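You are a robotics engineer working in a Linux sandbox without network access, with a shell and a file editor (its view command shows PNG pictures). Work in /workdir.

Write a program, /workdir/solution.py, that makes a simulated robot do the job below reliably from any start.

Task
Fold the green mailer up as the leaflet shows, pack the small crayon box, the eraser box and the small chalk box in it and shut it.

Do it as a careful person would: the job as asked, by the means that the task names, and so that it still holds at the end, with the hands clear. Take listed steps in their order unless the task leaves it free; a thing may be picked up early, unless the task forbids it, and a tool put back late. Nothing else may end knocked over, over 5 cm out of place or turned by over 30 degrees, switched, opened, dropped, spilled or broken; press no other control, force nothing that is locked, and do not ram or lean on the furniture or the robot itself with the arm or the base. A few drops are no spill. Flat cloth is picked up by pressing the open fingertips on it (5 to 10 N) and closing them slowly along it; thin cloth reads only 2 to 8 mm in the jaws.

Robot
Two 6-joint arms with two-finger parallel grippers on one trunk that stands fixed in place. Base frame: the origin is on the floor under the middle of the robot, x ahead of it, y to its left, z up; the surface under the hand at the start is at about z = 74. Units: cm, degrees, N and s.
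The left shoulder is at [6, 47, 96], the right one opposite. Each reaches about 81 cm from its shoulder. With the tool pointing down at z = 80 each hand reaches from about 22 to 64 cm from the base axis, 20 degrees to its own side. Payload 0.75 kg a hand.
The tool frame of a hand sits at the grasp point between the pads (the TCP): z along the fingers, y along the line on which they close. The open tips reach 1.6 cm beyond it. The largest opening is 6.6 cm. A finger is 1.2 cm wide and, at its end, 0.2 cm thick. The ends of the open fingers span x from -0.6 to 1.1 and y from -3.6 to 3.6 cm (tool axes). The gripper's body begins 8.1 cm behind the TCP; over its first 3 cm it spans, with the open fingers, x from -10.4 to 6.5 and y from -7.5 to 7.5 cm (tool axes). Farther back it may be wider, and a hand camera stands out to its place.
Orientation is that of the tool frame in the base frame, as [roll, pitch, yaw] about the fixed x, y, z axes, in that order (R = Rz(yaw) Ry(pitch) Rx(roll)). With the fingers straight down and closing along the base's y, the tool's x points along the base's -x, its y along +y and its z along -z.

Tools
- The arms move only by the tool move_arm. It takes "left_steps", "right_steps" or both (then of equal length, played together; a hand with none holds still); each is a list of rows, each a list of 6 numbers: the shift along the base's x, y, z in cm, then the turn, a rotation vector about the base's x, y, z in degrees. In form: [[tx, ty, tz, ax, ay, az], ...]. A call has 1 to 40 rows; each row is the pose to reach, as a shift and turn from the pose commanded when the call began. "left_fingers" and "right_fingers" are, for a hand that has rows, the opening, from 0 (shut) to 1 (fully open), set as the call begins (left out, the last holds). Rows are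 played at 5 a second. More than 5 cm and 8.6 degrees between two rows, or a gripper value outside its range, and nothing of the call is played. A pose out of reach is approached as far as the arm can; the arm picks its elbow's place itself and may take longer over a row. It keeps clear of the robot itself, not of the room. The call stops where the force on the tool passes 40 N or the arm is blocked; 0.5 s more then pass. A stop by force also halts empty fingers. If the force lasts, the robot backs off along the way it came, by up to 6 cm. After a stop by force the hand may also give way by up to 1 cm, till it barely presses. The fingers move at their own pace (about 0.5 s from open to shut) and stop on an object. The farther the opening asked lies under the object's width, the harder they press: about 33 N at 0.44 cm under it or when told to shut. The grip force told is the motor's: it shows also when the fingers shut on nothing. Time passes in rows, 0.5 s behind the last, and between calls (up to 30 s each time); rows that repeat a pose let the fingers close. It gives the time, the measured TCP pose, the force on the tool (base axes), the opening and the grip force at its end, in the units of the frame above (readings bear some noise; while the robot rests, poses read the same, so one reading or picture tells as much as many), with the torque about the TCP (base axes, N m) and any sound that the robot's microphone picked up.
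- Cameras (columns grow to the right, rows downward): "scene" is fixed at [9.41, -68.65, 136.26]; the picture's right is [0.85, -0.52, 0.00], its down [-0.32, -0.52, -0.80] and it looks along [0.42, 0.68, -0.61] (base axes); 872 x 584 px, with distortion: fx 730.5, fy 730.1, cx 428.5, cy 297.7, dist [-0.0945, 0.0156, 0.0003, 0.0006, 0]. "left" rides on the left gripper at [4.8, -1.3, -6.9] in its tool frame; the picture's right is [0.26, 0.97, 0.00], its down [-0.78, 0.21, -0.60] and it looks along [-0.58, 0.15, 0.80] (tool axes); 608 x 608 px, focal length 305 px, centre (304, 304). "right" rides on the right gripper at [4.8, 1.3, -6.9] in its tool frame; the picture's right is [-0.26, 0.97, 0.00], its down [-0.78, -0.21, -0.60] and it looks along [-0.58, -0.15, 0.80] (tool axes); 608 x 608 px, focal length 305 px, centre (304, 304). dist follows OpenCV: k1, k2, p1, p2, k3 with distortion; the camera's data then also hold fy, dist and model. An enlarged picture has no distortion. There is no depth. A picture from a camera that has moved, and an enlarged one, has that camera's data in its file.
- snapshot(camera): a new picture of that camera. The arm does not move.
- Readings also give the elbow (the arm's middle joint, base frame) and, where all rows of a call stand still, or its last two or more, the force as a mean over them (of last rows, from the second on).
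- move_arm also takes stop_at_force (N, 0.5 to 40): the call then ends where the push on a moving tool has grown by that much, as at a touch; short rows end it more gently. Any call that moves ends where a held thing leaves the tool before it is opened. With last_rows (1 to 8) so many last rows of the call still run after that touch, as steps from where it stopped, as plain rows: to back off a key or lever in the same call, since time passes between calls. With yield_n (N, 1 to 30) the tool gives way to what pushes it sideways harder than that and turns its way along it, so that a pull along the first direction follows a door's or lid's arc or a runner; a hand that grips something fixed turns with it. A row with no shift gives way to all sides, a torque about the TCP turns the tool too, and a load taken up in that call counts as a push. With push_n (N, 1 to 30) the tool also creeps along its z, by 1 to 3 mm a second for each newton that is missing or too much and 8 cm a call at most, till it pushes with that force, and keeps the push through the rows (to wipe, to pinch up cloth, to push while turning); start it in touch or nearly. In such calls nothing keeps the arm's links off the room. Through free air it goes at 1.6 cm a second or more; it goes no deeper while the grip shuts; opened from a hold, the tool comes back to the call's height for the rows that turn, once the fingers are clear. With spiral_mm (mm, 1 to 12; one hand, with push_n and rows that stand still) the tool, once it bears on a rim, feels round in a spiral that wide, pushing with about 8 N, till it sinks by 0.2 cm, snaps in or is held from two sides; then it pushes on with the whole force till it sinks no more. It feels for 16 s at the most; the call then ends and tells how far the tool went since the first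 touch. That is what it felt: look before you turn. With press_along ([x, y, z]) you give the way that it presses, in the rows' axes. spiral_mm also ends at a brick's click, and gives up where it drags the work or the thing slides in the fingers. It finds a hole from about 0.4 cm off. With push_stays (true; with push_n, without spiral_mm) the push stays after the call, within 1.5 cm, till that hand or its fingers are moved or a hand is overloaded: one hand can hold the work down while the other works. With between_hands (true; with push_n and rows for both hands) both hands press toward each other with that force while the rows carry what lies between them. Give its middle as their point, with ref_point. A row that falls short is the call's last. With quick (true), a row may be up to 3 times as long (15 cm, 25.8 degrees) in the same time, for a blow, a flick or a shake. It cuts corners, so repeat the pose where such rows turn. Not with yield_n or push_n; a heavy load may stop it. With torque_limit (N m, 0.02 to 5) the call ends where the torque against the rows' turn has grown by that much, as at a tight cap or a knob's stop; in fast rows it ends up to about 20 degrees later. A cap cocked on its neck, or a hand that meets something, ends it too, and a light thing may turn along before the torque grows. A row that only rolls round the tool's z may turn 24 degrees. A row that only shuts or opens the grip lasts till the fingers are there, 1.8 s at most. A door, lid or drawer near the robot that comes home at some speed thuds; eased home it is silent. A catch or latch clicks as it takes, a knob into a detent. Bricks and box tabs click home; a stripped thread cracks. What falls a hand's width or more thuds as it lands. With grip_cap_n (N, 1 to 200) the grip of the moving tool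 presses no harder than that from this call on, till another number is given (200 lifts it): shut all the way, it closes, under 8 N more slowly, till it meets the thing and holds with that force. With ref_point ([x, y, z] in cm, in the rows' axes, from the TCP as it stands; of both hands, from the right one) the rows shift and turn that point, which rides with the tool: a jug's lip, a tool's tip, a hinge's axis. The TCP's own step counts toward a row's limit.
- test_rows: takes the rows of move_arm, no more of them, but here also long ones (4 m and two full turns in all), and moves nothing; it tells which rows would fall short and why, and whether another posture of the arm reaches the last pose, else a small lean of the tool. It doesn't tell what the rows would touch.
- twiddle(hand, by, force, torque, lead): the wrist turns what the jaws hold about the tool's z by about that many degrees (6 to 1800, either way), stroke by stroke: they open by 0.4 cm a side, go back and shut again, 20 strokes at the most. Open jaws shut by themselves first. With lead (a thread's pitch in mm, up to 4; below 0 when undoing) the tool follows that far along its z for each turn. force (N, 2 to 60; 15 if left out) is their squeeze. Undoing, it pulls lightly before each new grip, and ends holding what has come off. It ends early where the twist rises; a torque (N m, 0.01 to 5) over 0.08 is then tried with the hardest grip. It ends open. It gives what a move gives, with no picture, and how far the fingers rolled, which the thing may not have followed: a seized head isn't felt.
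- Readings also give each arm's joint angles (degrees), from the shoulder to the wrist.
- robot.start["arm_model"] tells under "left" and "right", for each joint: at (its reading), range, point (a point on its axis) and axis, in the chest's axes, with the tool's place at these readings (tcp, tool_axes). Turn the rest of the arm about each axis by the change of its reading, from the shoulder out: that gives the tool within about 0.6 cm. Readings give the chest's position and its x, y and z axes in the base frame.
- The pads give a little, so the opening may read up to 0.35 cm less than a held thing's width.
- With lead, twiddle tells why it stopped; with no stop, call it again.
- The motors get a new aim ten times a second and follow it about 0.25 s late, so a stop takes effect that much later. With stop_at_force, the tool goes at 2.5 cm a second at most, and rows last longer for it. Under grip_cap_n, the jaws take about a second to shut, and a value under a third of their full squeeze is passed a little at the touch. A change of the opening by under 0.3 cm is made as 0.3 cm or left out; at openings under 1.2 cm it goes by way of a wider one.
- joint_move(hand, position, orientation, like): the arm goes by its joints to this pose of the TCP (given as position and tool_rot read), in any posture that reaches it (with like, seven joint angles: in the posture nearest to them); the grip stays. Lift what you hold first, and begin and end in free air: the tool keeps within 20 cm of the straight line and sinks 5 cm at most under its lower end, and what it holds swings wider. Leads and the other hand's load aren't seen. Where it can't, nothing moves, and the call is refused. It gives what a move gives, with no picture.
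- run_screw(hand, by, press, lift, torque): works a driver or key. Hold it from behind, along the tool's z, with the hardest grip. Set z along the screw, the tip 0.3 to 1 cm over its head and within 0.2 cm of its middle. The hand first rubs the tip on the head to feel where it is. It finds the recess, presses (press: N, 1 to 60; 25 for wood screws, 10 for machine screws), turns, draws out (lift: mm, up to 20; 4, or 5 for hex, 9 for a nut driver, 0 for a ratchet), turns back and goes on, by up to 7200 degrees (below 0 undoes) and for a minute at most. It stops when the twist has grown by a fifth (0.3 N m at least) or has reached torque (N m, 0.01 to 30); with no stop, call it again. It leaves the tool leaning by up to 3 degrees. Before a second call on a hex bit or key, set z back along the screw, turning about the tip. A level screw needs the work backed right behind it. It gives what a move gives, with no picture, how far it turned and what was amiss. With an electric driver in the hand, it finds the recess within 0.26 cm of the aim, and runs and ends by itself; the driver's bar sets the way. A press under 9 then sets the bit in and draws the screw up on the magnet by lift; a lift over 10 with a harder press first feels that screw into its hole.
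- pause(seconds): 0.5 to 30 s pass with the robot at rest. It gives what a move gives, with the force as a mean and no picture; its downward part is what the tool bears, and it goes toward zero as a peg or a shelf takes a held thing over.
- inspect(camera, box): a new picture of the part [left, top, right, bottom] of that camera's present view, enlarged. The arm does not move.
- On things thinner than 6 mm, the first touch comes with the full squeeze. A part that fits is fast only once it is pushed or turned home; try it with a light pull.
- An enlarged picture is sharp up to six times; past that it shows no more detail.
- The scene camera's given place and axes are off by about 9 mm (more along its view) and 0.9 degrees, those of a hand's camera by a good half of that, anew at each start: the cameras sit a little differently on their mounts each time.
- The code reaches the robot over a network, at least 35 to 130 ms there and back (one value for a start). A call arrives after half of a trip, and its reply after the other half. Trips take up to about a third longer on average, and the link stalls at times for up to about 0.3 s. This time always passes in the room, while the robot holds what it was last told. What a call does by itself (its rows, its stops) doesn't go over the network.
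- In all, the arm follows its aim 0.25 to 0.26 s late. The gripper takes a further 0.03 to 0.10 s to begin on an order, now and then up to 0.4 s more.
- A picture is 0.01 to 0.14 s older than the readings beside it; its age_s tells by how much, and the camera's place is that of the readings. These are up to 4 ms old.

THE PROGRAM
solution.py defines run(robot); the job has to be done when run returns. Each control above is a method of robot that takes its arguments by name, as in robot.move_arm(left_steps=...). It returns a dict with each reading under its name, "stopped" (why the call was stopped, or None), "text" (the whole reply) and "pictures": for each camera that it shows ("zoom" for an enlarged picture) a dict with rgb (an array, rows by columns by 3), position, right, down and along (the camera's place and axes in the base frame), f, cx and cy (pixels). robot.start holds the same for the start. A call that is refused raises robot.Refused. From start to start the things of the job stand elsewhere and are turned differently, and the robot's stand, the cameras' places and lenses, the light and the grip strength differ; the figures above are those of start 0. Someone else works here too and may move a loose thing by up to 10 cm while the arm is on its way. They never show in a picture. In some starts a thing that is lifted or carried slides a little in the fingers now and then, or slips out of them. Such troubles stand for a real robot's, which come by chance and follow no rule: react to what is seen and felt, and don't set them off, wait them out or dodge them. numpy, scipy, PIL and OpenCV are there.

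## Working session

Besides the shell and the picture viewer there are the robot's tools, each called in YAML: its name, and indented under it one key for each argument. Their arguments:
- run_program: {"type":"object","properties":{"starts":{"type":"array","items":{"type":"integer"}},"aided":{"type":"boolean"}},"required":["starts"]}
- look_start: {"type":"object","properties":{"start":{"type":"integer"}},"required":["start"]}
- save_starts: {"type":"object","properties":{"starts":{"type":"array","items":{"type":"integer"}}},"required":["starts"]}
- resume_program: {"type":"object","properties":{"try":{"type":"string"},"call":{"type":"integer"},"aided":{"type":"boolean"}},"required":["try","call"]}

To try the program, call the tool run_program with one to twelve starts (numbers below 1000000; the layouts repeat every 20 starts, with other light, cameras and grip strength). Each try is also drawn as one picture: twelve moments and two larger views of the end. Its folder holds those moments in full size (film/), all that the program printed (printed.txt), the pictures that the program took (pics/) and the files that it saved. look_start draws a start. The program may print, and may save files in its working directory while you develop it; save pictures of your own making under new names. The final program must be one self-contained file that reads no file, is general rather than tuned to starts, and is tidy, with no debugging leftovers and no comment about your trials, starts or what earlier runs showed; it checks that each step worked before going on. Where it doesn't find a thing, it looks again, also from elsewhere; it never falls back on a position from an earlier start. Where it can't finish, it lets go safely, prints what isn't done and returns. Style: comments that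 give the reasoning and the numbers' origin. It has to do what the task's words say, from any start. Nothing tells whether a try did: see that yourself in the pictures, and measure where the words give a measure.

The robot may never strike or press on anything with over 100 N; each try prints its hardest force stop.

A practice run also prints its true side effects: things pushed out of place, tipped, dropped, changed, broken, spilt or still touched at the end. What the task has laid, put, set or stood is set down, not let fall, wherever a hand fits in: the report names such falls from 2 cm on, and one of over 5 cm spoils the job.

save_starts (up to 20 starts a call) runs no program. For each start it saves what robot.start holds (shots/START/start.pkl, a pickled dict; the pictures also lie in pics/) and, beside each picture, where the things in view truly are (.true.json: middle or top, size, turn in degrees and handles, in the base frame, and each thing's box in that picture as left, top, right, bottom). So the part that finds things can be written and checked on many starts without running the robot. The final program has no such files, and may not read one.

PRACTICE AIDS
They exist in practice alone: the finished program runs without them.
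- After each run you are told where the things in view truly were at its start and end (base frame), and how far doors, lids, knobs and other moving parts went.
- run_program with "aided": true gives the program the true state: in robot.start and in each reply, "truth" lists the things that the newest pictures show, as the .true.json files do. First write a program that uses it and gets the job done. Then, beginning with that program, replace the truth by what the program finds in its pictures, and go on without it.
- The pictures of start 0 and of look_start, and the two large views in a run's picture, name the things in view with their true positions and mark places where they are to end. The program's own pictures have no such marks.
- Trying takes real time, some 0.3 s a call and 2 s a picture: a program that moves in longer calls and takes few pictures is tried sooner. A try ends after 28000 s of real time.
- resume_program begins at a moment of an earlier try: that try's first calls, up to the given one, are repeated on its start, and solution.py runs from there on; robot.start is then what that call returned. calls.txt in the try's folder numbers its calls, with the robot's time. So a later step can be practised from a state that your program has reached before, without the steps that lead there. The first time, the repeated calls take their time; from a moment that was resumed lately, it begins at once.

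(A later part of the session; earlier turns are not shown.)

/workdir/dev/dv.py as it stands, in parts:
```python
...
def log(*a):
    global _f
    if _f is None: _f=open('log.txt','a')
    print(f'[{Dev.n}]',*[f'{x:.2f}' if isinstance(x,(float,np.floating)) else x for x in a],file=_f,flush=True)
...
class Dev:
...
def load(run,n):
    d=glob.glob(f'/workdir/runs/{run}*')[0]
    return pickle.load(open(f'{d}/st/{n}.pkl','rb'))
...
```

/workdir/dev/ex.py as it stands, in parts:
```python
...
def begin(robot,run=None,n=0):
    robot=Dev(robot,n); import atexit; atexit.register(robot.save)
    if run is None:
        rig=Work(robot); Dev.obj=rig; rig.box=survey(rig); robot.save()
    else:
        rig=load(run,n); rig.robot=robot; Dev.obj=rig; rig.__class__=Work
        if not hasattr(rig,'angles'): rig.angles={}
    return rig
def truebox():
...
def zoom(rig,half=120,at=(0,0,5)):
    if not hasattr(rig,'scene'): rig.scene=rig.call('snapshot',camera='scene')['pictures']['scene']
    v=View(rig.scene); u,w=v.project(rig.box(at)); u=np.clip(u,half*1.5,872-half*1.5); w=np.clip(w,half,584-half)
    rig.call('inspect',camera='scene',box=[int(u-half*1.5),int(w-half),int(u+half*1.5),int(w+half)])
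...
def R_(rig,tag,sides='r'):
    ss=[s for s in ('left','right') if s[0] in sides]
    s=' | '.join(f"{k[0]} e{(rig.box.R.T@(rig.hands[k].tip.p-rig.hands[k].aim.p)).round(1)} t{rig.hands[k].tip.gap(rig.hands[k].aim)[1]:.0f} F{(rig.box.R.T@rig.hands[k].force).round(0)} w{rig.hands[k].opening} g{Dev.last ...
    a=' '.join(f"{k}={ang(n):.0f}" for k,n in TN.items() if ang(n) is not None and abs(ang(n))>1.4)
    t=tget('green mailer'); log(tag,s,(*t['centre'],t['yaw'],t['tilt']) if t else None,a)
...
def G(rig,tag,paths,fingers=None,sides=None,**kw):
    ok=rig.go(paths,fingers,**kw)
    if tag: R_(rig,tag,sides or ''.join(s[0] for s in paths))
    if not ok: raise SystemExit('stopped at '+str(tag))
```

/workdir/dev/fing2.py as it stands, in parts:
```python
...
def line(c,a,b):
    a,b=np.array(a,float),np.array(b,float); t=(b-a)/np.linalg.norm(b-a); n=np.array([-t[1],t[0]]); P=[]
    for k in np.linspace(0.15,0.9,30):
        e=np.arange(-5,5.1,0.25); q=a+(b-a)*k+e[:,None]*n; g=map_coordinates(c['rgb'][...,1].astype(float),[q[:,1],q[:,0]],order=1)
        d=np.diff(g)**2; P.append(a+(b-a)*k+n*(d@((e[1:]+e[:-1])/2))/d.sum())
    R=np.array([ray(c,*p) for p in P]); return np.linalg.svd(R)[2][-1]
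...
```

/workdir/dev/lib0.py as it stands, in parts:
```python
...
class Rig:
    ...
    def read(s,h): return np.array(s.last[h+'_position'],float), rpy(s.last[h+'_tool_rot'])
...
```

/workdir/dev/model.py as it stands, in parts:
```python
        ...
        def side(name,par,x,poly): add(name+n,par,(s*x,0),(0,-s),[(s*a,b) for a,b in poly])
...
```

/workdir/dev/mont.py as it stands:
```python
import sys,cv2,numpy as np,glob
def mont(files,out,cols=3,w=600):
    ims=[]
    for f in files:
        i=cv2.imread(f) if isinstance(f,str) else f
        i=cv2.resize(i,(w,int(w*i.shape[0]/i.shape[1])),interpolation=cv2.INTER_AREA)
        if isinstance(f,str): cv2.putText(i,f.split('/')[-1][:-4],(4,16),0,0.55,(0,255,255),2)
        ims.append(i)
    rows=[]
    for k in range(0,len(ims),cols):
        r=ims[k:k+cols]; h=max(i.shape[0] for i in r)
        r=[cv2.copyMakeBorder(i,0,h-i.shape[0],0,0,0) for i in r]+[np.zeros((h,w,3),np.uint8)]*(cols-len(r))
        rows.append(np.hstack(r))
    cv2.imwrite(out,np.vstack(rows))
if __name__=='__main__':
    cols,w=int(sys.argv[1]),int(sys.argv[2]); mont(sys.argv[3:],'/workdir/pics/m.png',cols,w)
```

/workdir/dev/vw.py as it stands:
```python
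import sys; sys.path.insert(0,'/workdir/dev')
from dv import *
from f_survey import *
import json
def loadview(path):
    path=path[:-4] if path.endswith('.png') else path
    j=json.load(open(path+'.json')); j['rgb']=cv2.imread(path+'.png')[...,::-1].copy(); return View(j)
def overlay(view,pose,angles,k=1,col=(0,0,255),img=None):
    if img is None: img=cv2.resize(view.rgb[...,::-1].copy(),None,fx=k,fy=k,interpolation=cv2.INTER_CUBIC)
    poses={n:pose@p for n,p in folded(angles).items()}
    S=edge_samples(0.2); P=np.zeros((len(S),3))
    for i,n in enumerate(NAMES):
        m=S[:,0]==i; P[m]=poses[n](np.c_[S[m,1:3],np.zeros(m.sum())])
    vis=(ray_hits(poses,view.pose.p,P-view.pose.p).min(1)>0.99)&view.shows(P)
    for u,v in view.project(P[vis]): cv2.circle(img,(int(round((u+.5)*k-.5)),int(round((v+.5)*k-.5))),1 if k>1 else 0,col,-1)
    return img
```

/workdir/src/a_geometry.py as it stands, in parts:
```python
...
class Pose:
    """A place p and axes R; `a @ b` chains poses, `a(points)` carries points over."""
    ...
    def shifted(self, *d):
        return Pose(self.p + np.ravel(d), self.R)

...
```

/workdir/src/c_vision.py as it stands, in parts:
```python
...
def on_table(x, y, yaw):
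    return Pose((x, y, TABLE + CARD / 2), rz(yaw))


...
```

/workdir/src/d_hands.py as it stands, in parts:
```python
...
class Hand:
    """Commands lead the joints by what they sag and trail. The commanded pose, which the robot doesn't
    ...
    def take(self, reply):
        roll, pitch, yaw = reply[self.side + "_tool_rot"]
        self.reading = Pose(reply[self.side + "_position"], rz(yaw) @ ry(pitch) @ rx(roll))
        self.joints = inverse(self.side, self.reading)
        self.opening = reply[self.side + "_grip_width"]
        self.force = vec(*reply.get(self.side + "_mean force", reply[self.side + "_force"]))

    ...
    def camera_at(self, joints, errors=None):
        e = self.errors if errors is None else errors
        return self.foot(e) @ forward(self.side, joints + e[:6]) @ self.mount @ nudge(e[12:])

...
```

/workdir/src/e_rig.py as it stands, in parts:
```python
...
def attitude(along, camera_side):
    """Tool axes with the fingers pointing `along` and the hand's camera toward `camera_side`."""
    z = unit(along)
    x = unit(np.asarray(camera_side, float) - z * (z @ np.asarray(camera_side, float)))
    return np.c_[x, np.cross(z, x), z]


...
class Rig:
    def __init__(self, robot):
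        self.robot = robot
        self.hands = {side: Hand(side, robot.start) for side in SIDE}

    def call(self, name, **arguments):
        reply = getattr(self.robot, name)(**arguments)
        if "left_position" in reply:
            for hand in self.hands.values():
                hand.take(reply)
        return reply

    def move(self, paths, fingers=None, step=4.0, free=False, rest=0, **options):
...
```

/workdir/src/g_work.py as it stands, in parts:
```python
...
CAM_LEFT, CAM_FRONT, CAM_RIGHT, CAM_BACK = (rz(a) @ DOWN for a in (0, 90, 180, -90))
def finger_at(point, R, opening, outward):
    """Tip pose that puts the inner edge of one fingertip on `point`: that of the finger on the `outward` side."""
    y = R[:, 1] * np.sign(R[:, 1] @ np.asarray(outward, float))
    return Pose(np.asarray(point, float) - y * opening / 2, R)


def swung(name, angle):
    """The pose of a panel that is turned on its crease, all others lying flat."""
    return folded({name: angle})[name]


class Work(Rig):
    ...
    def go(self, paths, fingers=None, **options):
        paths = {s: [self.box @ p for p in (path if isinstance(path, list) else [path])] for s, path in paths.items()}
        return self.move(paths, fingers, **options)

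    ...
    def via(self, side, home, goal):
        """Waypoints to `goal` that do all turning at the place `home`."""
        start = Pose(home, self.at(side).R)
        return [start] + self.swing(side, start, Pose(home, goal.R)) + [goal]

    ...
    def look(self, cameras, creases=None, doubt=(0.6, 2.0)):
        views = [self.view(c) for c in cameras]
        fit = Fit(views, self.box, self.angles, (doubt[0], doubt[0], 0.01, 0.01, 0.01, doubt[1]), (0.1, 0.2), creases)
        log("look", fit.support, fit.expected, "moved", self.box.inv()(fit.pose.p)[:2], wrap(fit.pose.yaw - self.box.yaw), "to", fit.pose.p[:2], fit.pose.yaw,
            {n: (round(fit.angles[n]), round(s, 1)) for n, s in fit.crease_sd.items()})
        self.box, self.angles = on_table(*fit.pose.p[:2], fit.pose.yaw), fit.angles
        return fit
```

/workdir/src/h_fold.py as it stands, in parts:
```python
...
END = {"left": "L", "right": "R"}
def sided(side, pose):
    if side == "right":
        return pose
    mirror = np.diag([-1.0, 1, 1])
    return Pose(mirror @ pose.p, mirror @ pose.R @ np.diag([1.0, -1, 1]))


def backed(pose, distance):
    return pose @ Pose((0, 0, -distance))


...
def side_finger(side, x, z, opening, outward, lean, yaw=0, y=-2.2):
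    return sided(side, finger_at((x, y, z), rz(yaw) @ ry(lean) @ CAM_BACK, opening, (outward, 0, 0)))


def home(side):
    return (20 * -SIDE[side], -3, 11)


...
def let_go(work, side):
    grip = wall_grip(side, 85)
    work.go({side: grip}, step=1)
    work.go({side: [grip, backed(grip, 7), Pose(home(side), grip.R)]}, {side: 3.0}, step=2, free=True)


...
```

```bash
cd /workdir; ls runs/041_start2/pics | head -20; grep -B12 -A3 "heard: click" runs/042_start2/texts.txt | cut -c1-200 | head -30; cat > /tmp/v1.py <<'E'
from vw import *
import ex
from g_work import *
rig=load('041',195)
f=sorted(glob.glob('/workdir/runs/041_start2/pics/*_left.png'))[-1]; print(f)
v=loadview(f); h=rig.hands['left']; v.pose=h.camera_at(h.joints)
print(rig.angles)
im=overlay(v,rig.box,rig.angles,1.3)
fit=Fit([v],rig.box,rig.angles,(.6,.6,.01,.01,.01,2),(0.1,0.2),{'back':5,'front':5})
im2=overlay(v,fit.pose,fit.angles,1.3)
print(fit.angles)
cv2.imwrite('/workdir/pics/m.png',np.hstack([im,im2]))
E
dev/py /tmp/v1.py
```

```text
247_left.json
247_left.png
251_zoom.json
251_zoom.png
260_zoom.json
260_zoom.png
263_zoom.json
263_zoom.png
right_position: [35.42, -23.47, 78.57]
right_tool_rot: [-178.5, 0.6, -0.1]
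right_force: [-10.8, -7.1, 34.6]
right_mean force: [-10.13, -6.83, 35.02]
right_wrist_torque: [-0.3, 0.12, -0.05]
right_grip_width: 0.85
right_gripper_force: 33.7
right_joint angles: [37.9, 24.0, 0.0, 114.5, 2.3, 41.1, -143.9]
right_elbow: [19.89, -36.22, 121.0]
right joints allow a turn about the tool's z of: [320.0, -30.0]
chest position: [-0.05, 0.01, 96.01]
chest axes: [[1.0, 0.0, 0.0006], [0.0, 1.0, -0.0001], [-0.0006, 0.0001, 1.0]]
heard: click
--- 215 move_arm {}
clock: 590.6
left_position: [41.04, -5.89, 84.06]
/workdir/runs/041_start2/pics/247_left.png
{'front': 85.8, 'back': np.float64(82.45432781701508), 'earFL': 78.4, 'topL': 0.0, 'innerL': -0.0, 'earFR': 82.3, 'earBR': 76.6, 'outerR': 48.3, 'topR': 36.2, 'innerR': 12.5, 'wingR': 1.4, 'outerL': 0.4, 'earBL': 73.6, 'wingL': 0.2}
{'front': np.float64(87.7427715157119), 'back': np.float64(81.55265486630833), 'earFL': 78.4, 'topL': 0.0, 'innerL': -0.0, 'earFR': 82.3, 'earBR': 76.6, 'outerR': 48.3, 'topR': 36.2, 'innerR': 12.5, 'wingR': 1.4, 'outerL': 0.4, 'earBL': 73.6, 'wingL': 0.2}
```

View /workdir/pics/m.png

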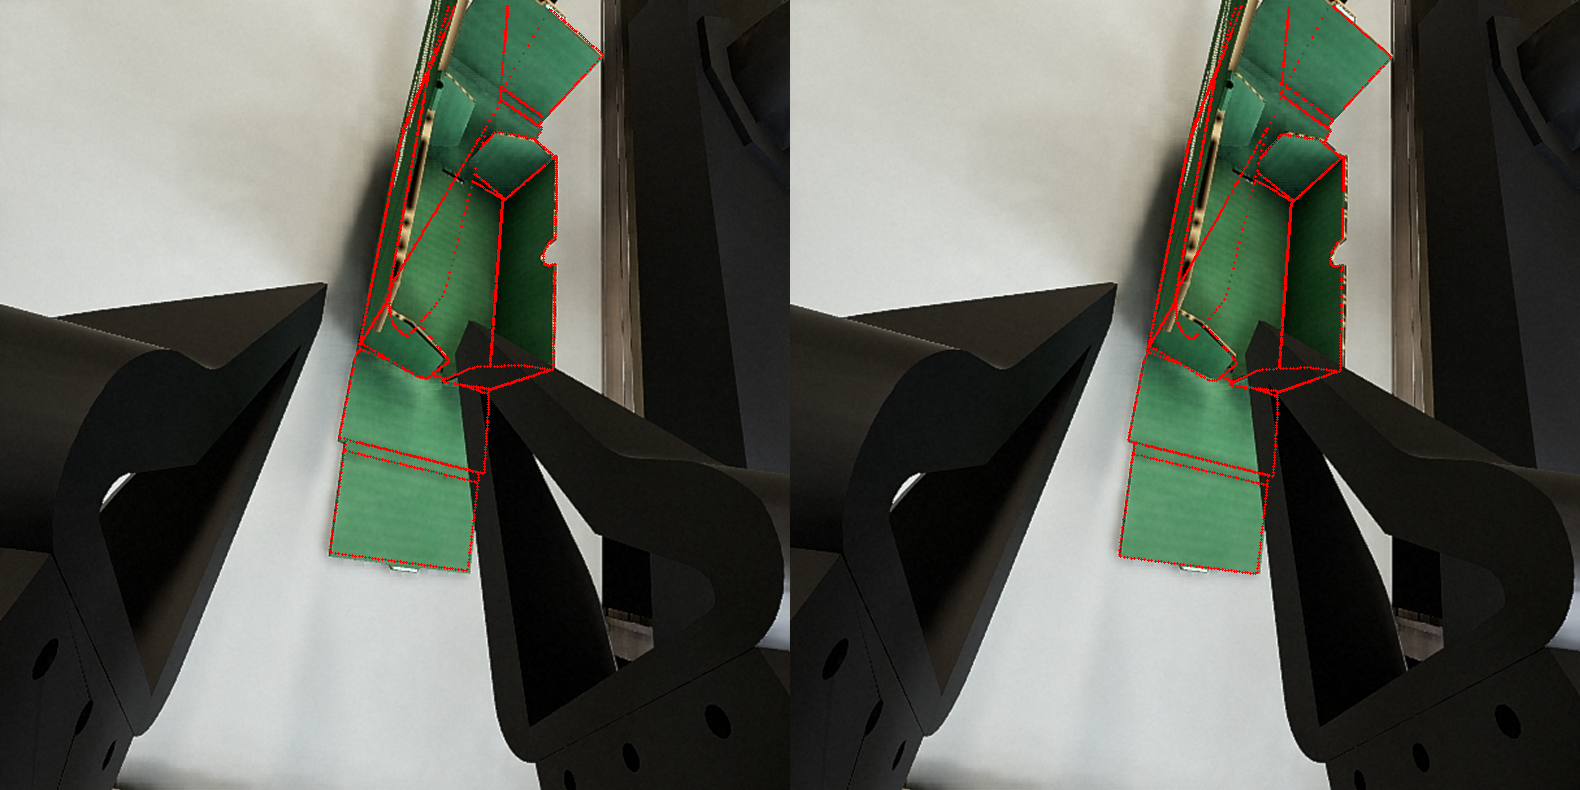

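```bash
cd /workdir; cat > src/i_sides.py <<'E'
from h_fold import *


def lid_grip(side, angle):
    lean = 55
    R = attitude((-sin(lean), -cos(lean), 0), (-cos(lean), sin(lean), 0))
    return sided(side, swung("back", angle) @ Pose((7.0, 5.15 + 9, 0), R))


def about(point, R):
    return Pose(point, R) @ Pose(-vec(*point))


def hold_lid(work, side):
    grip = lid_grip(side, 80)
    work.go({side: work.via(side, sided(side, Pose((21, 1, 15))).p, backed(grip, 9))}, {side: 5.5}, free=True)
    work.look([side], {"front": 5, "back": 8})
    work.go({side: grip}, step=2.5, free=True)
    work.go({side: lid_grip(side, 83)}, {side: 0}, rest=3, grip_cap_n=200)
    R_(work, "shut", side[0])
    work.go({side: lid_grip(side, 92).shifted(0, 0, -0.5)}, step=1)
    R_(work, "upright", side[0])
    work.angles["back"] = 89


def leave_lid(work, side):
    grip = lid_grip(side, 88)
    work.go({side: [grip, backed(grip, 9)]}, {side: 4.0}, step=2, free=True)


def under_flap(side, x, z):
    return sided(side, finger_at((x, -1.5, z), ry(45) @ CAM_FRONT, 5.0, (1, 0, 0)))


def raise_side(work, side):
    holder, end = OTHER[side], END[side]
    work.go({side: work.via(side, home(side), under_flap(side, 24, 8))}, {side: 5.0}, free=True)
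    work.look([side], {"front": 5, "back": 3, "lid": 3})
    level = work.at(holder)
    tilted = sided(side, about((-9.3, 0, 0), ry(-9)) @ sided(side, level.shifted(0, 0, 0.5)))
    work.go({holder: tilted, side: under_flap(side, 24.5, 2.6)}, step=1.5)
    R_(work, "tilt", "lr")
    work.go({side: under_flap(side, 19.6, 2.8)}, step=1.5)
    arc = [under_flap(side, 9.3 + 10.3 * cos(a), 10.3 * sin(a)) for a in (22, 38, 55, 72, 88)]
    over = [under_flap(side, 9.3 - 4.55 * sin(a), 5.84 + 4.55 * cos(a)) for a in (15, 30, 45, 60, 75, 92)]
    work.go({holder: level, side: arc[0]}, step=1)
    R_(work, "level", "lr")
    work.go({side: arc[1:] + over}, step=2, rest=20)
    zoom(work, 70, (-9 * SIDE[side], 1, 5))
    R_(work, "over", "lr")
    work.go({side: [over[3], under_flap(side, 9.3, 9.5), under_flap(side, 14, 8), under_flap(side, 19, 8)]}, step=2.5, free=True)
    R_(work, "raised", side[0])
    work.angles.update({"outer" + end: 50, "top" + end: 46, "inner" + end: 5})


def roll_side(work, side):
    def at(x, z, opening=6.6, lean=0, yaw=0):
        return side_finger(side, x, z, opening, -1, lean, yaw, -1.8)

    end = END[side]
    work.go({side: work.via(side, home(side), at(16, 8.6, lean=10, yaw=-20))}, {side: 6.6}, free=True)
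    work.look([side], {"front": 3, "outer" + end: 6, "top" + end: 10})
    work.go({side: [at(12, 8.6, lean=10, yaw=-12), at(8.3, 8.6, lean=5), at(6.2, 8.0), at(5.8, 6.3, lean=-5), at(5.8, 5.2, lean=-3)]}, step=1.5)
    R_(work, "5.2", side[0])
    work.go({side: [at(5.8, 5.0, 3.9), at(6.1, 3.3, 3.9)]}, {side: 3.9}, step=1)
    R_(work, "3.9", side[0])
    work.go({side: at(7.3, 2.6, 2.4)}, {side: 2.4}, step=1)
    R_(work, "2.4", side[0])
    work.go({side: at(8.5, 1.7, 0.95)}, {side: 0}, step=1, rest=3, grip_cap_n=12)
    R_(work, "shut", side[0])
    work.go({side: at(8.5, 0.8, 0.95)}, step=1, rest=2)
    R_(work, "drag", side[0])
    work.go({side: at(8.5, 2.0, 0.95)}, {side: 3.0}, step=1, rest=2, grip_cap_n=200)
    R_(work, "open", side[0])
    work.go({side: [at(8.5, 8, 0.95), at(15, 10, 0.95, 10, -20)]}, free=True)
    zoom(work, 70, (-9 * SIDE[side], 1, 5))
    R_(work, "out", side[0])
    work.angles.update({"outer" + end: 90, "top" + end: 82, "inner" + end: 98, "earF" + end: 90, "earB" + end: 90})
E
cat > solution.py <<'E'
import sys; sys.path.insert(0,'/workdir/dev')
from ex import *
def run(robot):
    rig=begin(robot,'036',179)
    rig.angles.update(front=84,back=74)
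    rig.go({'right':Pose(home('right'),rig.at('right').R)},free=True)
    let_go(rig,'left')
    hold_lid(rig,'left')
    raise_side(rig,'right')
    roll_side(rig,'right')
E
```

```text
(no output)
```

resume_program:
  try: "036_start2"
  call: 179
  aided: true

```text
start 2: the program ran to its end; ended at 576 s after 26 calls; force stops 0; side effects: kit mailer lid is still touched; kit mailer left dust is still touched; picture: runs/043_start2/film.png
truly, at the start (base frame, cm): green mailer middle [34.3, -12.4, 74.1], turned -92.0 degrees; small crayon box middle [48.3, 23.2, 75.2], turned -99.0 degrees; green mailer inside top [34.7, -12.4, 74.3], turned -92.0 degrees; eraser box middle [39.9, 25.0, 75.2], turned -99.0 degrees; small chalk box middle [32.1, 26.8, 75.2], turned -99.0 degrees; green mailer left front ear middle [26.8, -0.9, 74.1], turned to -0.0 degrees (shut 90.0, open 0.0); green mailer front wall middle [26.3, -12.2, 74.1], turned to 0.0 degrees (shut 90.0, open 0.0); green mailer left outer wall middle [34.7, -0.1, 74.1], turned to -0.0 degrees (shut 90.0, open 0.0); green mailer left wall top middle [34.8, 3.1, 74.1], turned to -0.0 degrees (shut 90.0, open 0.0); green mailer left inner wall middle [34.9, 6.2, 74.1], turned to -0.0 degrees (shut 90.0, open 0.0); green mailer left back ear middle [42.6, -1.4, 74.1], turned to 0.0 degrees (shut 90.0, open 0.0); green mailer back wall middle [42.4, -12.6, 74.1], turned to -0.0 degrees (shut 90.0, open 0.0); green mailer right front ear middle [26.1, -23.4, 74.1], turned to -0.0 degrees (shut 90.0, open 0.0); green mailer right outer wall middle [34.0, -24.6, 74.1], turned to -0.0 degrees (shut 90.0, open 0.0); supply tray middle [39.9, 25.0, 74.5], turned -102.0 degrees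; green mailer right wall top middle [33.9, -27.9, 74.1], turned to -0.0 degrees (shut 90.0, open 0.0)
truly, at the end (base frame, cm): green mailer middle [36.0, -14.4, 74.2], turned -88.0 degrees; small crayon box middle [48.3, 23.2, 75.2], turned -99.0 degrees; green mailer inside top [36.4, -14.3, 74.3], turned -88.0 degrees; eraser box middle [39.9, 25.0, 75.2], turned -99.0 degrees; small chalk box middle [32.1, 26.8, 75.2], turned -99.0 degrees; green mailer left lid wing middle [40.7, -3.8, 85.0], turned to 0.1 degrees (shut 90.0, open 0.0); green mailer right inner wall middle [36.5, -25.0, 81.1], turned to 49.2 degrees (shut 90.0, open 0.0); green mailer left back ear middle [38.6, -4.6, 76.9], turned to 73.5 degrees (shut 90.0, open 0.0); green mailer right wall top middle [36.6, -27.3, 79.1], turned to 44.2 degrees (shut 90.0, open 0.0); green mailer lid middle [41.1, -14.1, 85.0], turned to 2.6 degrees (shut 90.0, open 0.0); green mailer right lid wing middle [41.5, -24.4, 85.1], turned to 0.4 degrees (shut 90.0, open 0.0); green mailer right outer wall middle [36.5, -25.5, 76.5], turned to 50.2 degrees (shut 90.0, open 0.0); green mailer right front ear middle [33.1, -23.9, 77.3], turned to 79.4 degrees (shut 90.0, open 0.0); green mailer left front ear middle [32.2, -5.1, 77.2], turned to 78.3 degrees (shut 90.0, open 0.0); green mailer back wall middle [41.2, -14.1, 77.1], turned to 89.1 degrees (shut 90.0, open 0.0); green mailer left outer wall middle [35.5, -2.1, 74.2], turned to 0.6 degrees (shut 90.0, open 0.0)
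truly, parts that move: green mailer left front ear turns from 90 (shut) to 0 (open) degrees: -0 at the start, -0 to 78.5 on the way, 78.3 at the end; green mailer front wall turns from 90 (shut) to 0 (open) degrees: 0 at the start, 0 to 83.6 on the way, 81.7 at the end; green mailer left outer wall turns from 90 (shut) to 0 (open) degrees: -0 at the start, -0 to 8.5 on the way, 0.6 at the end; green mailer left wall top turns from 90 (shut) to 0 (open) degrees: -0 at the start, -0 to 0.4 on the way, 0.4 at the end; green mailer left inner wall turns from 90 (shut) to 0 (open) degrees: -0 at the start, -0 to -0 on the way, -0 at the end; green mailer left back ear turns from 90 (shut) to 0 (open) degrees: 0 at the start, 0 to 73.6 on the way, 73.5 at the end; green mailer back wall turns from 90 (shut) to 0 (open) degrees: -0 at the start, -0 to 89.3 on the way, 89.1 at the end; green mailer right front ear turns from 90 (shut) to 0 (open) degrees: -0 at the start, -0 to 90.2 on the way, 79.4 at the end
```

```bash
cd /workdir; dev/lg 250; d=$(ls -d runs/[0-9]*|tail -1); python3 dev/mont.py 3 480 $d/pics/*zoom.png $d/pics/*right.png
```

```text
043_start2
[184] look 215 316 moved [0.11 0.16] 0.30 to [36.63 -13.92] -87.63 {'front': (84, np.float64(0.4)), 'back': (75, np.float64(0.2))}
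[186] shut l e[0.1 -0.1 0.] t0 F[4. 5. -0.] w0.2 g33 (35.8, -13.8, 74.2, -88.0, 0) back=79 lid=3 earFL=78 earBL=74
[187] upright l e[0.1 0.2 0.6] t1 F[4. 5. -0.] w0.2 g33 (36.1, -14.0, 74.2, -88.0, 1) back=88 lid=3 earFL=78 earBL=74
[189] look 161 269 moved [0.17 -0.21] 0.25 to [36.43 -14.1] -87.38 {'front': (85, np.float64(0.3)), 'back': (89, np.float64(0.5)), 'lid': (-1, np.float64(2.1))}
[190] tilt l e[0. 0.1 0.2] t0 F[3. 3. -3.] w0.2 g33 | r e[0.1 0.2 0.1] t0 F[-1. -3. 2.] w4.97 g0 (36.2, -13.7, 75.6, -87.0, 9) back=89 lid=2 earFL=78 earBL=74 outerL=8
[192] level l e[0.1 0.3 0.6] t1 F[-5. -2. 5.] w0.2 g33 | r e[0. -0. -0.2] t1 F[1. 2. -4.] w4.99 g0 (36.3, -14.0, 74.3, -88.0, 1) back=89 lid=3 earFL=78 earBL=74 earFR=77 earBR=76 outerR=16 topR=8 innerR=7
[194] over l e[0.2 0.2 0.6] t1 F[-4. -2. 4.] w0.2 g33 | r e[-0. 0.2 0.1] t1 F[2. -2. 3.] w4.97 g0 (36.2, -14.0, 74.1, -87.0, 0) front=80 back=88 lid=4 earBL=74 earFR=90 earBR=90 outerR=90 topR=63 innerR=33
[195] raised r e[0. 0. 0.] t0 F[0. 2. -1.] w4.97 g0 (36.2, -14.0, 74.1, -87.0, 0) back=88 lid=4 earFL=78 earBL=74 outerR=50 topR=34 innerR=16
[197] look 56 201 moved [0.45 0.11] -0.06 to [36.56 -14.55] -87.43 {'front': (81, np.float64(1.1)), 'outerR': (51, np.float64(0.4)), 'topR': (45, np.float64(1.3))}
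[198] 5.2 r e[-0.1 0.2 0.2] t1 F[-2. 1. 3.] w6.57 g1 (36.2, -14.1, 74.1, -87.0, 0) front=79 lid=4 earFL=78 earBL=74 earFR=88 earBR=89 outerR=86 topR=75 innerR=29
[199] 3.9 r e[-0.1 0.1 0.1] t0 F[-1. 0. 4.] w3.89 g0 (36.2, -14.3, 74.1, -87.0, 0) front=81 lid=3 earFL=78 earBL=74 earFR=89 earBR=89 outerR=87 topR=77 innerR=57
[200] 2.4 r e[-0.3 0.2 0.2] t1 F[-2. 1. 4.] w2.41 g0 (36.2, -14.2, 74.1, -87.0, 0) front=82 lid=3 earFL=78 earBL=74 earFR=89 earBR=89 outerR=89 topR=82 innerR=72
[201] shut r e[-0.5 0.2 0.4] t1 F[-1. -1. 11.] w1.66 g9 (36.2, -14.2, 74.1, -87.0, 0) front=82 lid=3 earFL=78 earBL=74 earFR=89 earBR=89 outerR=89 topR=81 innerR=87
[202] drag r e[-0.5 0.5 0.6] t1 F[-0. -2. 15.] w1.66 g10 (36.2, -14.2, 74.1, -87.0, 0) front=82 lid=3 earFL=78 earBL=74 earFR=89 earBR=89 outerR=89 topR=78 innerR=93
[203] open r e[-0.2 0.1 -0.1] t0 F[-2. 1. -3.] w2.97 g0 (36.2, -14.3, 74.2, -87.0, 0) front=82 lid=2 earFL=78 earBL=74 earFR=89 earBR=89 outerR=89 topR=74 innerR=89
[205] out r e[0. 0. 0.] t0 F[-2. 3. -1.] w2.95 g0 (36.0, -14.4, 74.2, -88.0, 0) back=89 lid=3 earFL=78 earBL=74 earFR=79 outerR=50 topR=44 innerR=49
```

```bash
cd /workdir; cat > solution.py <<'E'
import sys; sys.path.insert(0,'/workdir/dev')
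from ex import *
def run(robot):
    rig=begin(robot,'043',200)
    side='right'; work=rig
    def at(x, z, opening=6.6, lean=0, yaw=0):
        return side_finger(side, x, z, opening, -1, lean, yaw, -1.8)
    try:
        G(rig,'shut',{side: at(8.4, 2.8, 0.85)}, {side: 0}, step=1, rest=3, grip_cap_n=200)
        G(rig,'cap',{side: at(8.4, 2.8, 0.85)}, {side: 0}, step=1, rest=3, grip_cap_n=10)
        for z in (2.3,1.8,1.3,0.9):
            G(rig,f'drag {z}',{side: at(8.4, z, 0.85)}, step=1, rest=2)
        G(rig,'open',{side: at(8.4, 2.0, 0.85)}, {side: 3.0}, step=1, rest=2, grip_cap_n=200)
    except SystemExit as e: log(e)
    log({k:v for k,v in Dev.last.items() if k not in ('text','truth','pictures')}.keys())
E
```

```text
(no output)
```

resume_program:
  try: "043_start2"
  call: 200
  aided: true

```text
start 2: the program ran to its end; ended at 579 s after 7 calls; force stops 0; side effects: kit mailer lid is still touched; kit mailer left dust is still touched; picture: runs/044_start2/film.png
truly, at the start (base frame, cm): green mailer middle [34.3, -12.4, 74.1], turned -92.0 degrees; small crayon box middle [48.3, 23.2, 75.2], turned -99.0 degrees; green mailer inside top [34.7, -12.4, 74.3], turned -92.0 degrees; eraser box middle [39.9, 25.0, 75.2], turned -99.0 degrees; small chalk box middle [32.1, 26.8, 75.2], turned -99.0 degrees; green mailer left front ear middle [26.8, -0.9, 74.1], turned to -0.0 degrees (shut 90.0, open 0.0); green mailer front wall middle [26.3, -12.2, 74.1], turned to 0.0 degrees (shut 90.0, open 0.0); green mailer left outer wall middle [34.7, -0.1, 74.1], turned to -0.0 degrees (shut 90.0, open 0.0); green mailer left wall top middle [34.8, 3.1, 74.1], turned to -0.0 degrees (shut 90.0, open 0.0); green mailer left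 inner wall middle [34.9, 6.2, 74.1], turned to -0.0 degrees (shut 90.0, open 0.0); green mailer left back ear middle [42.6, -1.4, 74.1], turned to 0.0 degrees (shut 90.0, open 0.0); green mailer back wall middle [42.4, -12.6, 74.1], turned to -0.0 degrees (shut 90.0, open 0.0); green mailer right front ear middle [26.1, -23.4, 74.1], turned to -0.0 degrees (shut 90.0, open 0.0); green mailer right outer wall middle [34.0, -24.6, 74.1], turned to -0.0 degrees (shut 90.0, open 0.0); supply tray middle [39.9, 25.0, 74.5], turned -102.0 degrees; green mailer right wall top middle [33.9, -27.9, 74.1], turned to -0.0 degrees (shut 90.0, open 0.0)
truly, at the end (base frame, cm): green mailer middle [36.3, -14.2, 74.1], turned -87.0 degrees; small crayon box middle [48.3, 23.2, 75.2], turned -99.0 degrees; green mailer inside top [36.7, -14.2, 74.3], turned -87.0 degrees; eraser box middle [39.9, 25.0, 75.2], turned -99.0 degrees; small chalk box middle [32.1, 26.8, 75.2], turned -99.0 degrees; green mailer right front ear middle [33.4, -23.3, 77.2], turned to 89.4 degrees (shut 90.0, open 0.0); green mailer left lid wing middle [40.9, -3.7, 85.0], turned to 0.1 degrees (shut 90.0, open 0.0); green mailer right outer wall middle [36.7, -23.5, 77.1], turned to 89.7 degrees (shut 90.0, open 0.0); green mailer right inner wall middle [36.7, -22.8, 77.3], turned to 103.2 degrees (shut 90.0, open 0.0); green mailer right wall top middle [36.7, -23.2, 80.0], turned to 75.9 degrees (shut 90.0, open 0.0); green mailer left back ear middle [38.9, -4.4, 76.9], turned to 73.5 degrees (shut 90.0, open 0.0); green mailer lid middle [41.3, -14.0, 84.9], turned to 2.4 degrees (shut 90.0, open 0.0); green mailer front wall middle [30.7, -14.4, 77.0], turned to 82.1 degrees (shut 90.0, open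 0.0); green mailer right lid wing middle [41.8, -24.3, 85.0], turned to 0.4 degrees (shut 90.0, open 0.0); green mailer left front ear middle [32.5, -4.9, 77.2], turned to 78.3 degrees (shut 90.0, open 0.0); green mailer back wall middle [41.4, -13.9, 77.1], turned to 89.4 degrees (shut 90.0, open 0.0)
truly, parts that move: green mailer left front ear turns from 90 (shut) to 0 (open) degrees: -0 at the start, -0 to 78.5 on the way, 78.3 at the end; green mailer front wall turns from 90 (shut) to 0 (open) degrees: 0 at the start, 0 to 83.6 on the way, 82.1 at the end; green mailer left outer wall turns from 90 (shut) to 0 (open) degrees: -0 at the start, -0 to 8.5 on the way, 0.8 at the end; green mailer left wall top turns from 90 (shut) to 0 (open) degrees: -0 at the start, -0 to 0.4 on the way, 0.4 at the end; green mailer left inner wall turns from 90 (shut) to 0 (open) degrees: -0 at the start, -0 to -0 on the way, -0 at the end; green mailer left back ear turns from 90 (shut) to 0 (open) degrees: 0 at the start, 0 to 73.6 on the way, 73.5 at the end; green mailer back wall turns from 90 (shut) to 0 (open) degrees: -0 at the start, -0 to 89.4 on the way, 89.4 at the end; green mailer right front ear turns from 90 (shut) to 0 (open) degrees: -0 at the start, -0 to 90.2 on the way, 89.4 at the end
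```

```bash
cd /workdir; dev/lg 650
```

```text
044_start2
[201] shut r e[-0. 0.2 0.] t0 F[-3. 3. -2.] w0.85 g21 (36.3, -14.2, 74.1, -88.0, 0) front=82 lid=2 earFL=78 earBL=74 earFR=90 earBR=90 outerR=90 topR=69 innerR=111
[202] cap r e[-0. 0.2 0.] t0 F[-3. 3. -2.] w0.85 g21 (36.3, -14.2, 74.2, -88.0, 0) front=82 lid=2 earFL=78 earBL=74 earFR=90 earBR=90 outerR=90 topR=69 innerR=111
[203] drag 2.3 r e[-0. 0.3 0.5] t0 F[3. -3. 14.] w0.85 g22 (36.3, -14.2, 74.1, -88.0, 0) front=82 lid=2 earFL=78 earBL=74 earFR=90 earBR=90 outerR=90 topR=69 innerR=111
[204] drag 1.8 r e[-0.1 0.3 1.] t1 F[4. -6. 23.] w0.85 g22 (36.3, -14.2, 74.1, -88.0, 0) front=82 lid=2 earFL=78 earBL=74 earFR=90 earBR=90 outerR=90 topR=71 innerR=109
[205] drag 1.3 r e[-0. 0.4 0.5] t1 F[2. -2. 15.] w0.9 g10 (36.3, -14.2, 74.1, -87.0, 0) front=82 lid=2 earFL=78 earBL=74 earFR=90 earBR=90 outerR=90 topR=76 innerR=104
[206] drag 0.9 r e[-0. 0.5 0.5] t1 F[1. -1. 12.] w0.88 g9 (36.3, -14.2, 74.1, -87.0, 0) front=82 lid=2 earFL=78 earBL=74 earFR=89 earBR=90 outerR=90 topR=77 innerR=104
[207] open r e[0.2 0.1 -0.1] t0 F[-0. 0. -3.] w2.99 g0 (36.3, -14.2, 74.1, -87.0, 0) front=82 lid=2 earFL=78 earBL=74 earFR=89 earBR=90 outerR=90 topR=76 innerR=103
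[207] dict_keys(['stopped', 'clock', 'left_position', 'left_tool_rot', 'left_force', 'left_mean force', 'left_wrist_torque', 'left_grip_width', 'left_gripper_force', 'left_joint angles', 'left_elbow', 'right_position', 'right_tool_rot', 'right_force', 'right_mean force', 'right_wrist_torque', 'right_grip_width', 'right_gripper_force', 'right_joint angles', 'right_elbow', "right joints allow a turn about the tool's z of", 'chest position', 'chest axes'])
```

```bash
cd /workdir; python3 - <<'E'
import re
s=open('src/i_sides.py').read()
i=s.index('def roll_side')
s=s[:i]+'''def astride(side, x, z, opening=6.6, lean=0, yaw=0):
    return side_finger(side, x, z, opening, -1, lean, yaw, -1.8)


def roll_side(work, side):
    def at(*place, **turn):
        return astride(side, *place, **turn)

    end = END[side]
    work.go({side: work.via(side, home(side), at(16, 8.6, lean=10, yaw=-20))}, {side: 6.6}, free=True)
    work.look([side], {"front": 3, "outer" + end: 6, "top" + end: 10})
    work.go({side: [at(12, 8.6, lean=10, yaw=-12), at(8.3, 8.6, lean=5), at(6.2, 8.0), at(5.8, 6.3, lean=-5), at(5.8, 5.2, lean=-3)]}, step=1.5)
    R_(work, "5.2", side[0])
    work.go({side: [at(5.8, 5.0, 3.9), at(6.1, 2.8, 3.9)]}, {side: 3.9}, step=1)
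    R_(work, "3.9", side[0])
    latch_side(work, side)


def latch_side(work, side):
    def at(*place, **turn):
        return astride(side, *place, **turn)

    end = END[side]
    work.go({side: at(7.3, 2.5, 2.4)}, {side: 2.4}, step=1)
    R_(work, "2.4", side[0])
    for attempt in range(3):
        work.heard = ""
        work.go({side: at(8.5, 2.8, 0.85)}, {side: 0}, step=1, rest=5, grip_cap_n=14)
        R_(work, "shut", side[0])
        work.go({side: at(8.5, 1.0, 0.85)}, step=0.5, rest=2)
        R_(work, "drag", side[0])
        work.go({side: at(8.5, 2.0, 0.85)}, {side: 3.0}, step=1, rest=2, grip_cap_n=200)
        work.go({side: at(8.5, 7.5, 0.85)}, free=True)
        R_(work, "open", side[0])
        if "click" in work.heard:
            break
        push = [sided(side, Pose((6, y, z), CAM_BACK)) for y, z in ((-8.5, 7.5), (-8.5, 4.5), (-5.7, 4.5))]
        work.go({side: push}, {side: 0}, step=2, rest=3)
        R_(work, "front", side[0])
        work.go({side: push[1::-1] + [at(8.5, 7.5, 0.85)]}, step=2, free=True)
        work.go({side: at(8.5, 2.8, 0.85)}, {side: 3.0}, step=1)
    work.go({side: at(15, 10, 0.85, 10, -20)}, free=True)
    zoom(work, 70, (-9 * SIDE[side], 1, 5))
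    R_(work, "out", side[0])
    work.angles.update({"outer" + end: 90, "top" + end: 82, "inner" + end: 98, "earF" + end: 90, "earB" + end: 90})


def carry(work, holder, goal):
    """The hand that holds the box slides it to the pose `goal`."""
    grip = work.at(holder)
    work.box = goal
    work.go({holder: grip}, step=2)
'''
open('src/i_sides.py','w').write(s)
s=open('src/e_rig.py').read()
s=s.replace('''        self.hands = {side: Hand(side, robot.start) for side in SIDE}
''','''        self.hands = {side: Hand(side, robot.start) for side in SIDE}
        self.heard = ""
''').replace('''                hand.take(reply)
        return reply''','''                hand.take(reply)
        self.heard += "".join(line for line in reply.get("text", "").splitlines() if line.startswith("heard"))
        return reply''')
open('src/e_rig.py','w').write(s)
s=open('dev/ex.py').read()
s=s.replace("        if not hasattr(rig,'angles'): rig.angles={}","        if not hasattr(rig,'angles'): rig.angles={}\n        if not hasattr(rig,'heard'): rig.heard=''")
open('dev/ex.py','w').write(s)
E
cat > solution.py <<'E'
import sys; sys.path.insert(0,'/workdir/dev')
from ex import *
def run(robot):
    rig=begin(robot,'043',199)
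    latch_side(rig,'right')
    leave_lid(rig,'left')
    hold_lid(rig,'right')
    raise_side(rig,'left')
    carry(rig,'right',on_table(37,-10,-90))
    R_(rig,'carried')
    roll_side(rig,'left')
E
```

```text
(no output)
```

resume_program:
  try: "043_start2"
  call: 199
  aided: true

```text
start 2: the program ran to its end; ended at 713 s after 65 calls; force stops 0; side effects: kit mailer lid is still touched; kit mailer right dust is still touched; picture: runs/045_start2/film.png
truly, at the start (base frame, cm): green mailer middle [34.3, -12.4, 74.1], turned -92.0 degrees; small crayon box middle [48.3, 23.2, 75.2], turned -99.0 degrees; green mailer inside top [34.7, -12.4, 74.3], turned -92.0 degrees; eraser box middle [39.9, 25.0, 75.2], turned -99.0 degrees; small chalk box middle [32.1, 26.8, 75.2], turned -99.0 degrees; green mailer left front ear middle [26.8, -0.9, 74.1], turned to -0.0 degrees (shut 90.0, open 0.0); green mailer front wall middle [26.3, -12.2, 74.1], turned to 0.0 degrees (shut 90.0, open 0.0); green mailer left outer wall middle [34.7, -0.1, 74.1], turned to -0.0 degrees (shut 90.0, open 0.0); green mailer left wall top middle [34.8, 3.1, 74.1], turned to -0.0 degrees (shut 90.0, open 0.0); green mailer left inner wall middle [34.9, 6.2, 74.1], turned to -0.0 degrees (shut 90.0, open 0.0); green mailer left back ear middle [42.6, -1.4, 74.1], turned to 0.0 degrees (shut 90.0, open 0.0); green mailer back wall middle [42.4, -12.6, 74.1], turned to -0.0 degrees (shut 90.0, open 0.0); green mailer right front ear middle [26.1, -23.4, 74.1], turned to -0.0 degrees (shut 90.0, open 0.0); green mailer right outer wall middle [34.0, -24.6, 74.1], turned to -0.0 degrees (shut 90.0, open 0.0); supply tray middle [39.9, 25.0, 74.5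], turned -102.0 degrees; green mailer right wall top middle [33.9, -27.9, 74.1], turned to -0.0 degrees (shut 90.0, open 0.0)
truly, at the end (base frame, cm): green mailer middle [36.5, -9.4, 74.2], turned -90.0 degrees; small crayon box middle [48.3, 23.2, 75.2], turned -99.0 degrees; green mailer inside top [36.9, -9.4, 74.4], turned -90.0 degrees; eraser box middle [39.9, 25.0, 75.2], turned -99.0 degrees; green mailer right lid wing middle [41.6, -19.8, 85.0], turned to -1.6 degrees (shut 90.0, open 0.0); green mailer right wall top middle [36.5, -18.4, 80.1], turned to 78.8 degrees (shut 90.0, open 0.0); green mailer left inner wall middle [36.6, 6.0, 79.2], turned to 26.3 degrees (shut 90.0, open 0.0); green mailer right inner wall middle [36.5, -18.1, 77.3], turned to 100.3 degrees (shut 90.0, open 0.0); green mailer right outer wall middle [36.5, -18.8, 77.1], turned to 89.6 degrees (shut 90.0, open 0.0); green mailer lid middle [41.6, -9.5, 85.0], turned to 3.2 degrees (shut 90.0, open 0.0); green mailer left lid wing middle [41.6, 0.8, 85.0], turned to 0.1 degrees (shut 90.0, open 0.0); green mailer left wall top middle [36.6, 5.7, 76.1], turned to 44.4 degrees (shut 90.0, open 0.0); green mailer left front ear middle [33.6, 0.1, 77.0], turned to 75.9 degrees (shut 90.0, open 0.0); green mailer back wall middle [41.7, -9.4, 77.1], turned to 89.1 degrees (shut 90.0, open 0.0); green mailer left outer wall middle [36.6, 2.7, 75.0], turned to 15.9 degrees (shut 90.0, open 0.0); green mailer left back ear middle [39.6, 0.1, 77.0], turned to 75.1 degrees (shut 90.0, open 0.0)
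truly, parts that move: green mailer left front ear turns from 90 (shut) to 0 (open) degrees: -0 at the start, -0 to 91.8 on the way, 75.9 at the end; green mailer front wall turns from 90 (shut) to 0 (open) degrees: 0 at the start, 0 to 91.3 on the way, 91.1 at the end; green mailer left outer wall turns from 90 (shut) to 0 (open) degrees: -0 at the start, -0 to 90.4 on the way, 15.9 at the end; green mailer left wall top turns from 90 (shut) to 0 (open) degrees: -0 at the start, -0 to 98 on the way, 44.4 at the end; green mailer left inner wall turns from 90 (shut) to 0 (open) degrees: -0 at the start, -0 to 63.4 on the way, 26.3 at the end; green mailer left back ear turns from 90 (shut) to 0 (open) degrees: 0 at the start, 0 to 89.4 on the way, 75.1 at the end; green mailer back wall turns from 90 (shut) to 0 (open) degrees: -0 at the start, -0 to 90.1 on the way, 89.1 at the end; green mailer right front ear turns from 90 (shut) to 0 (open) degrees: -0 at the start, -0 to 90.2 on the way, 89.5 at the end
```

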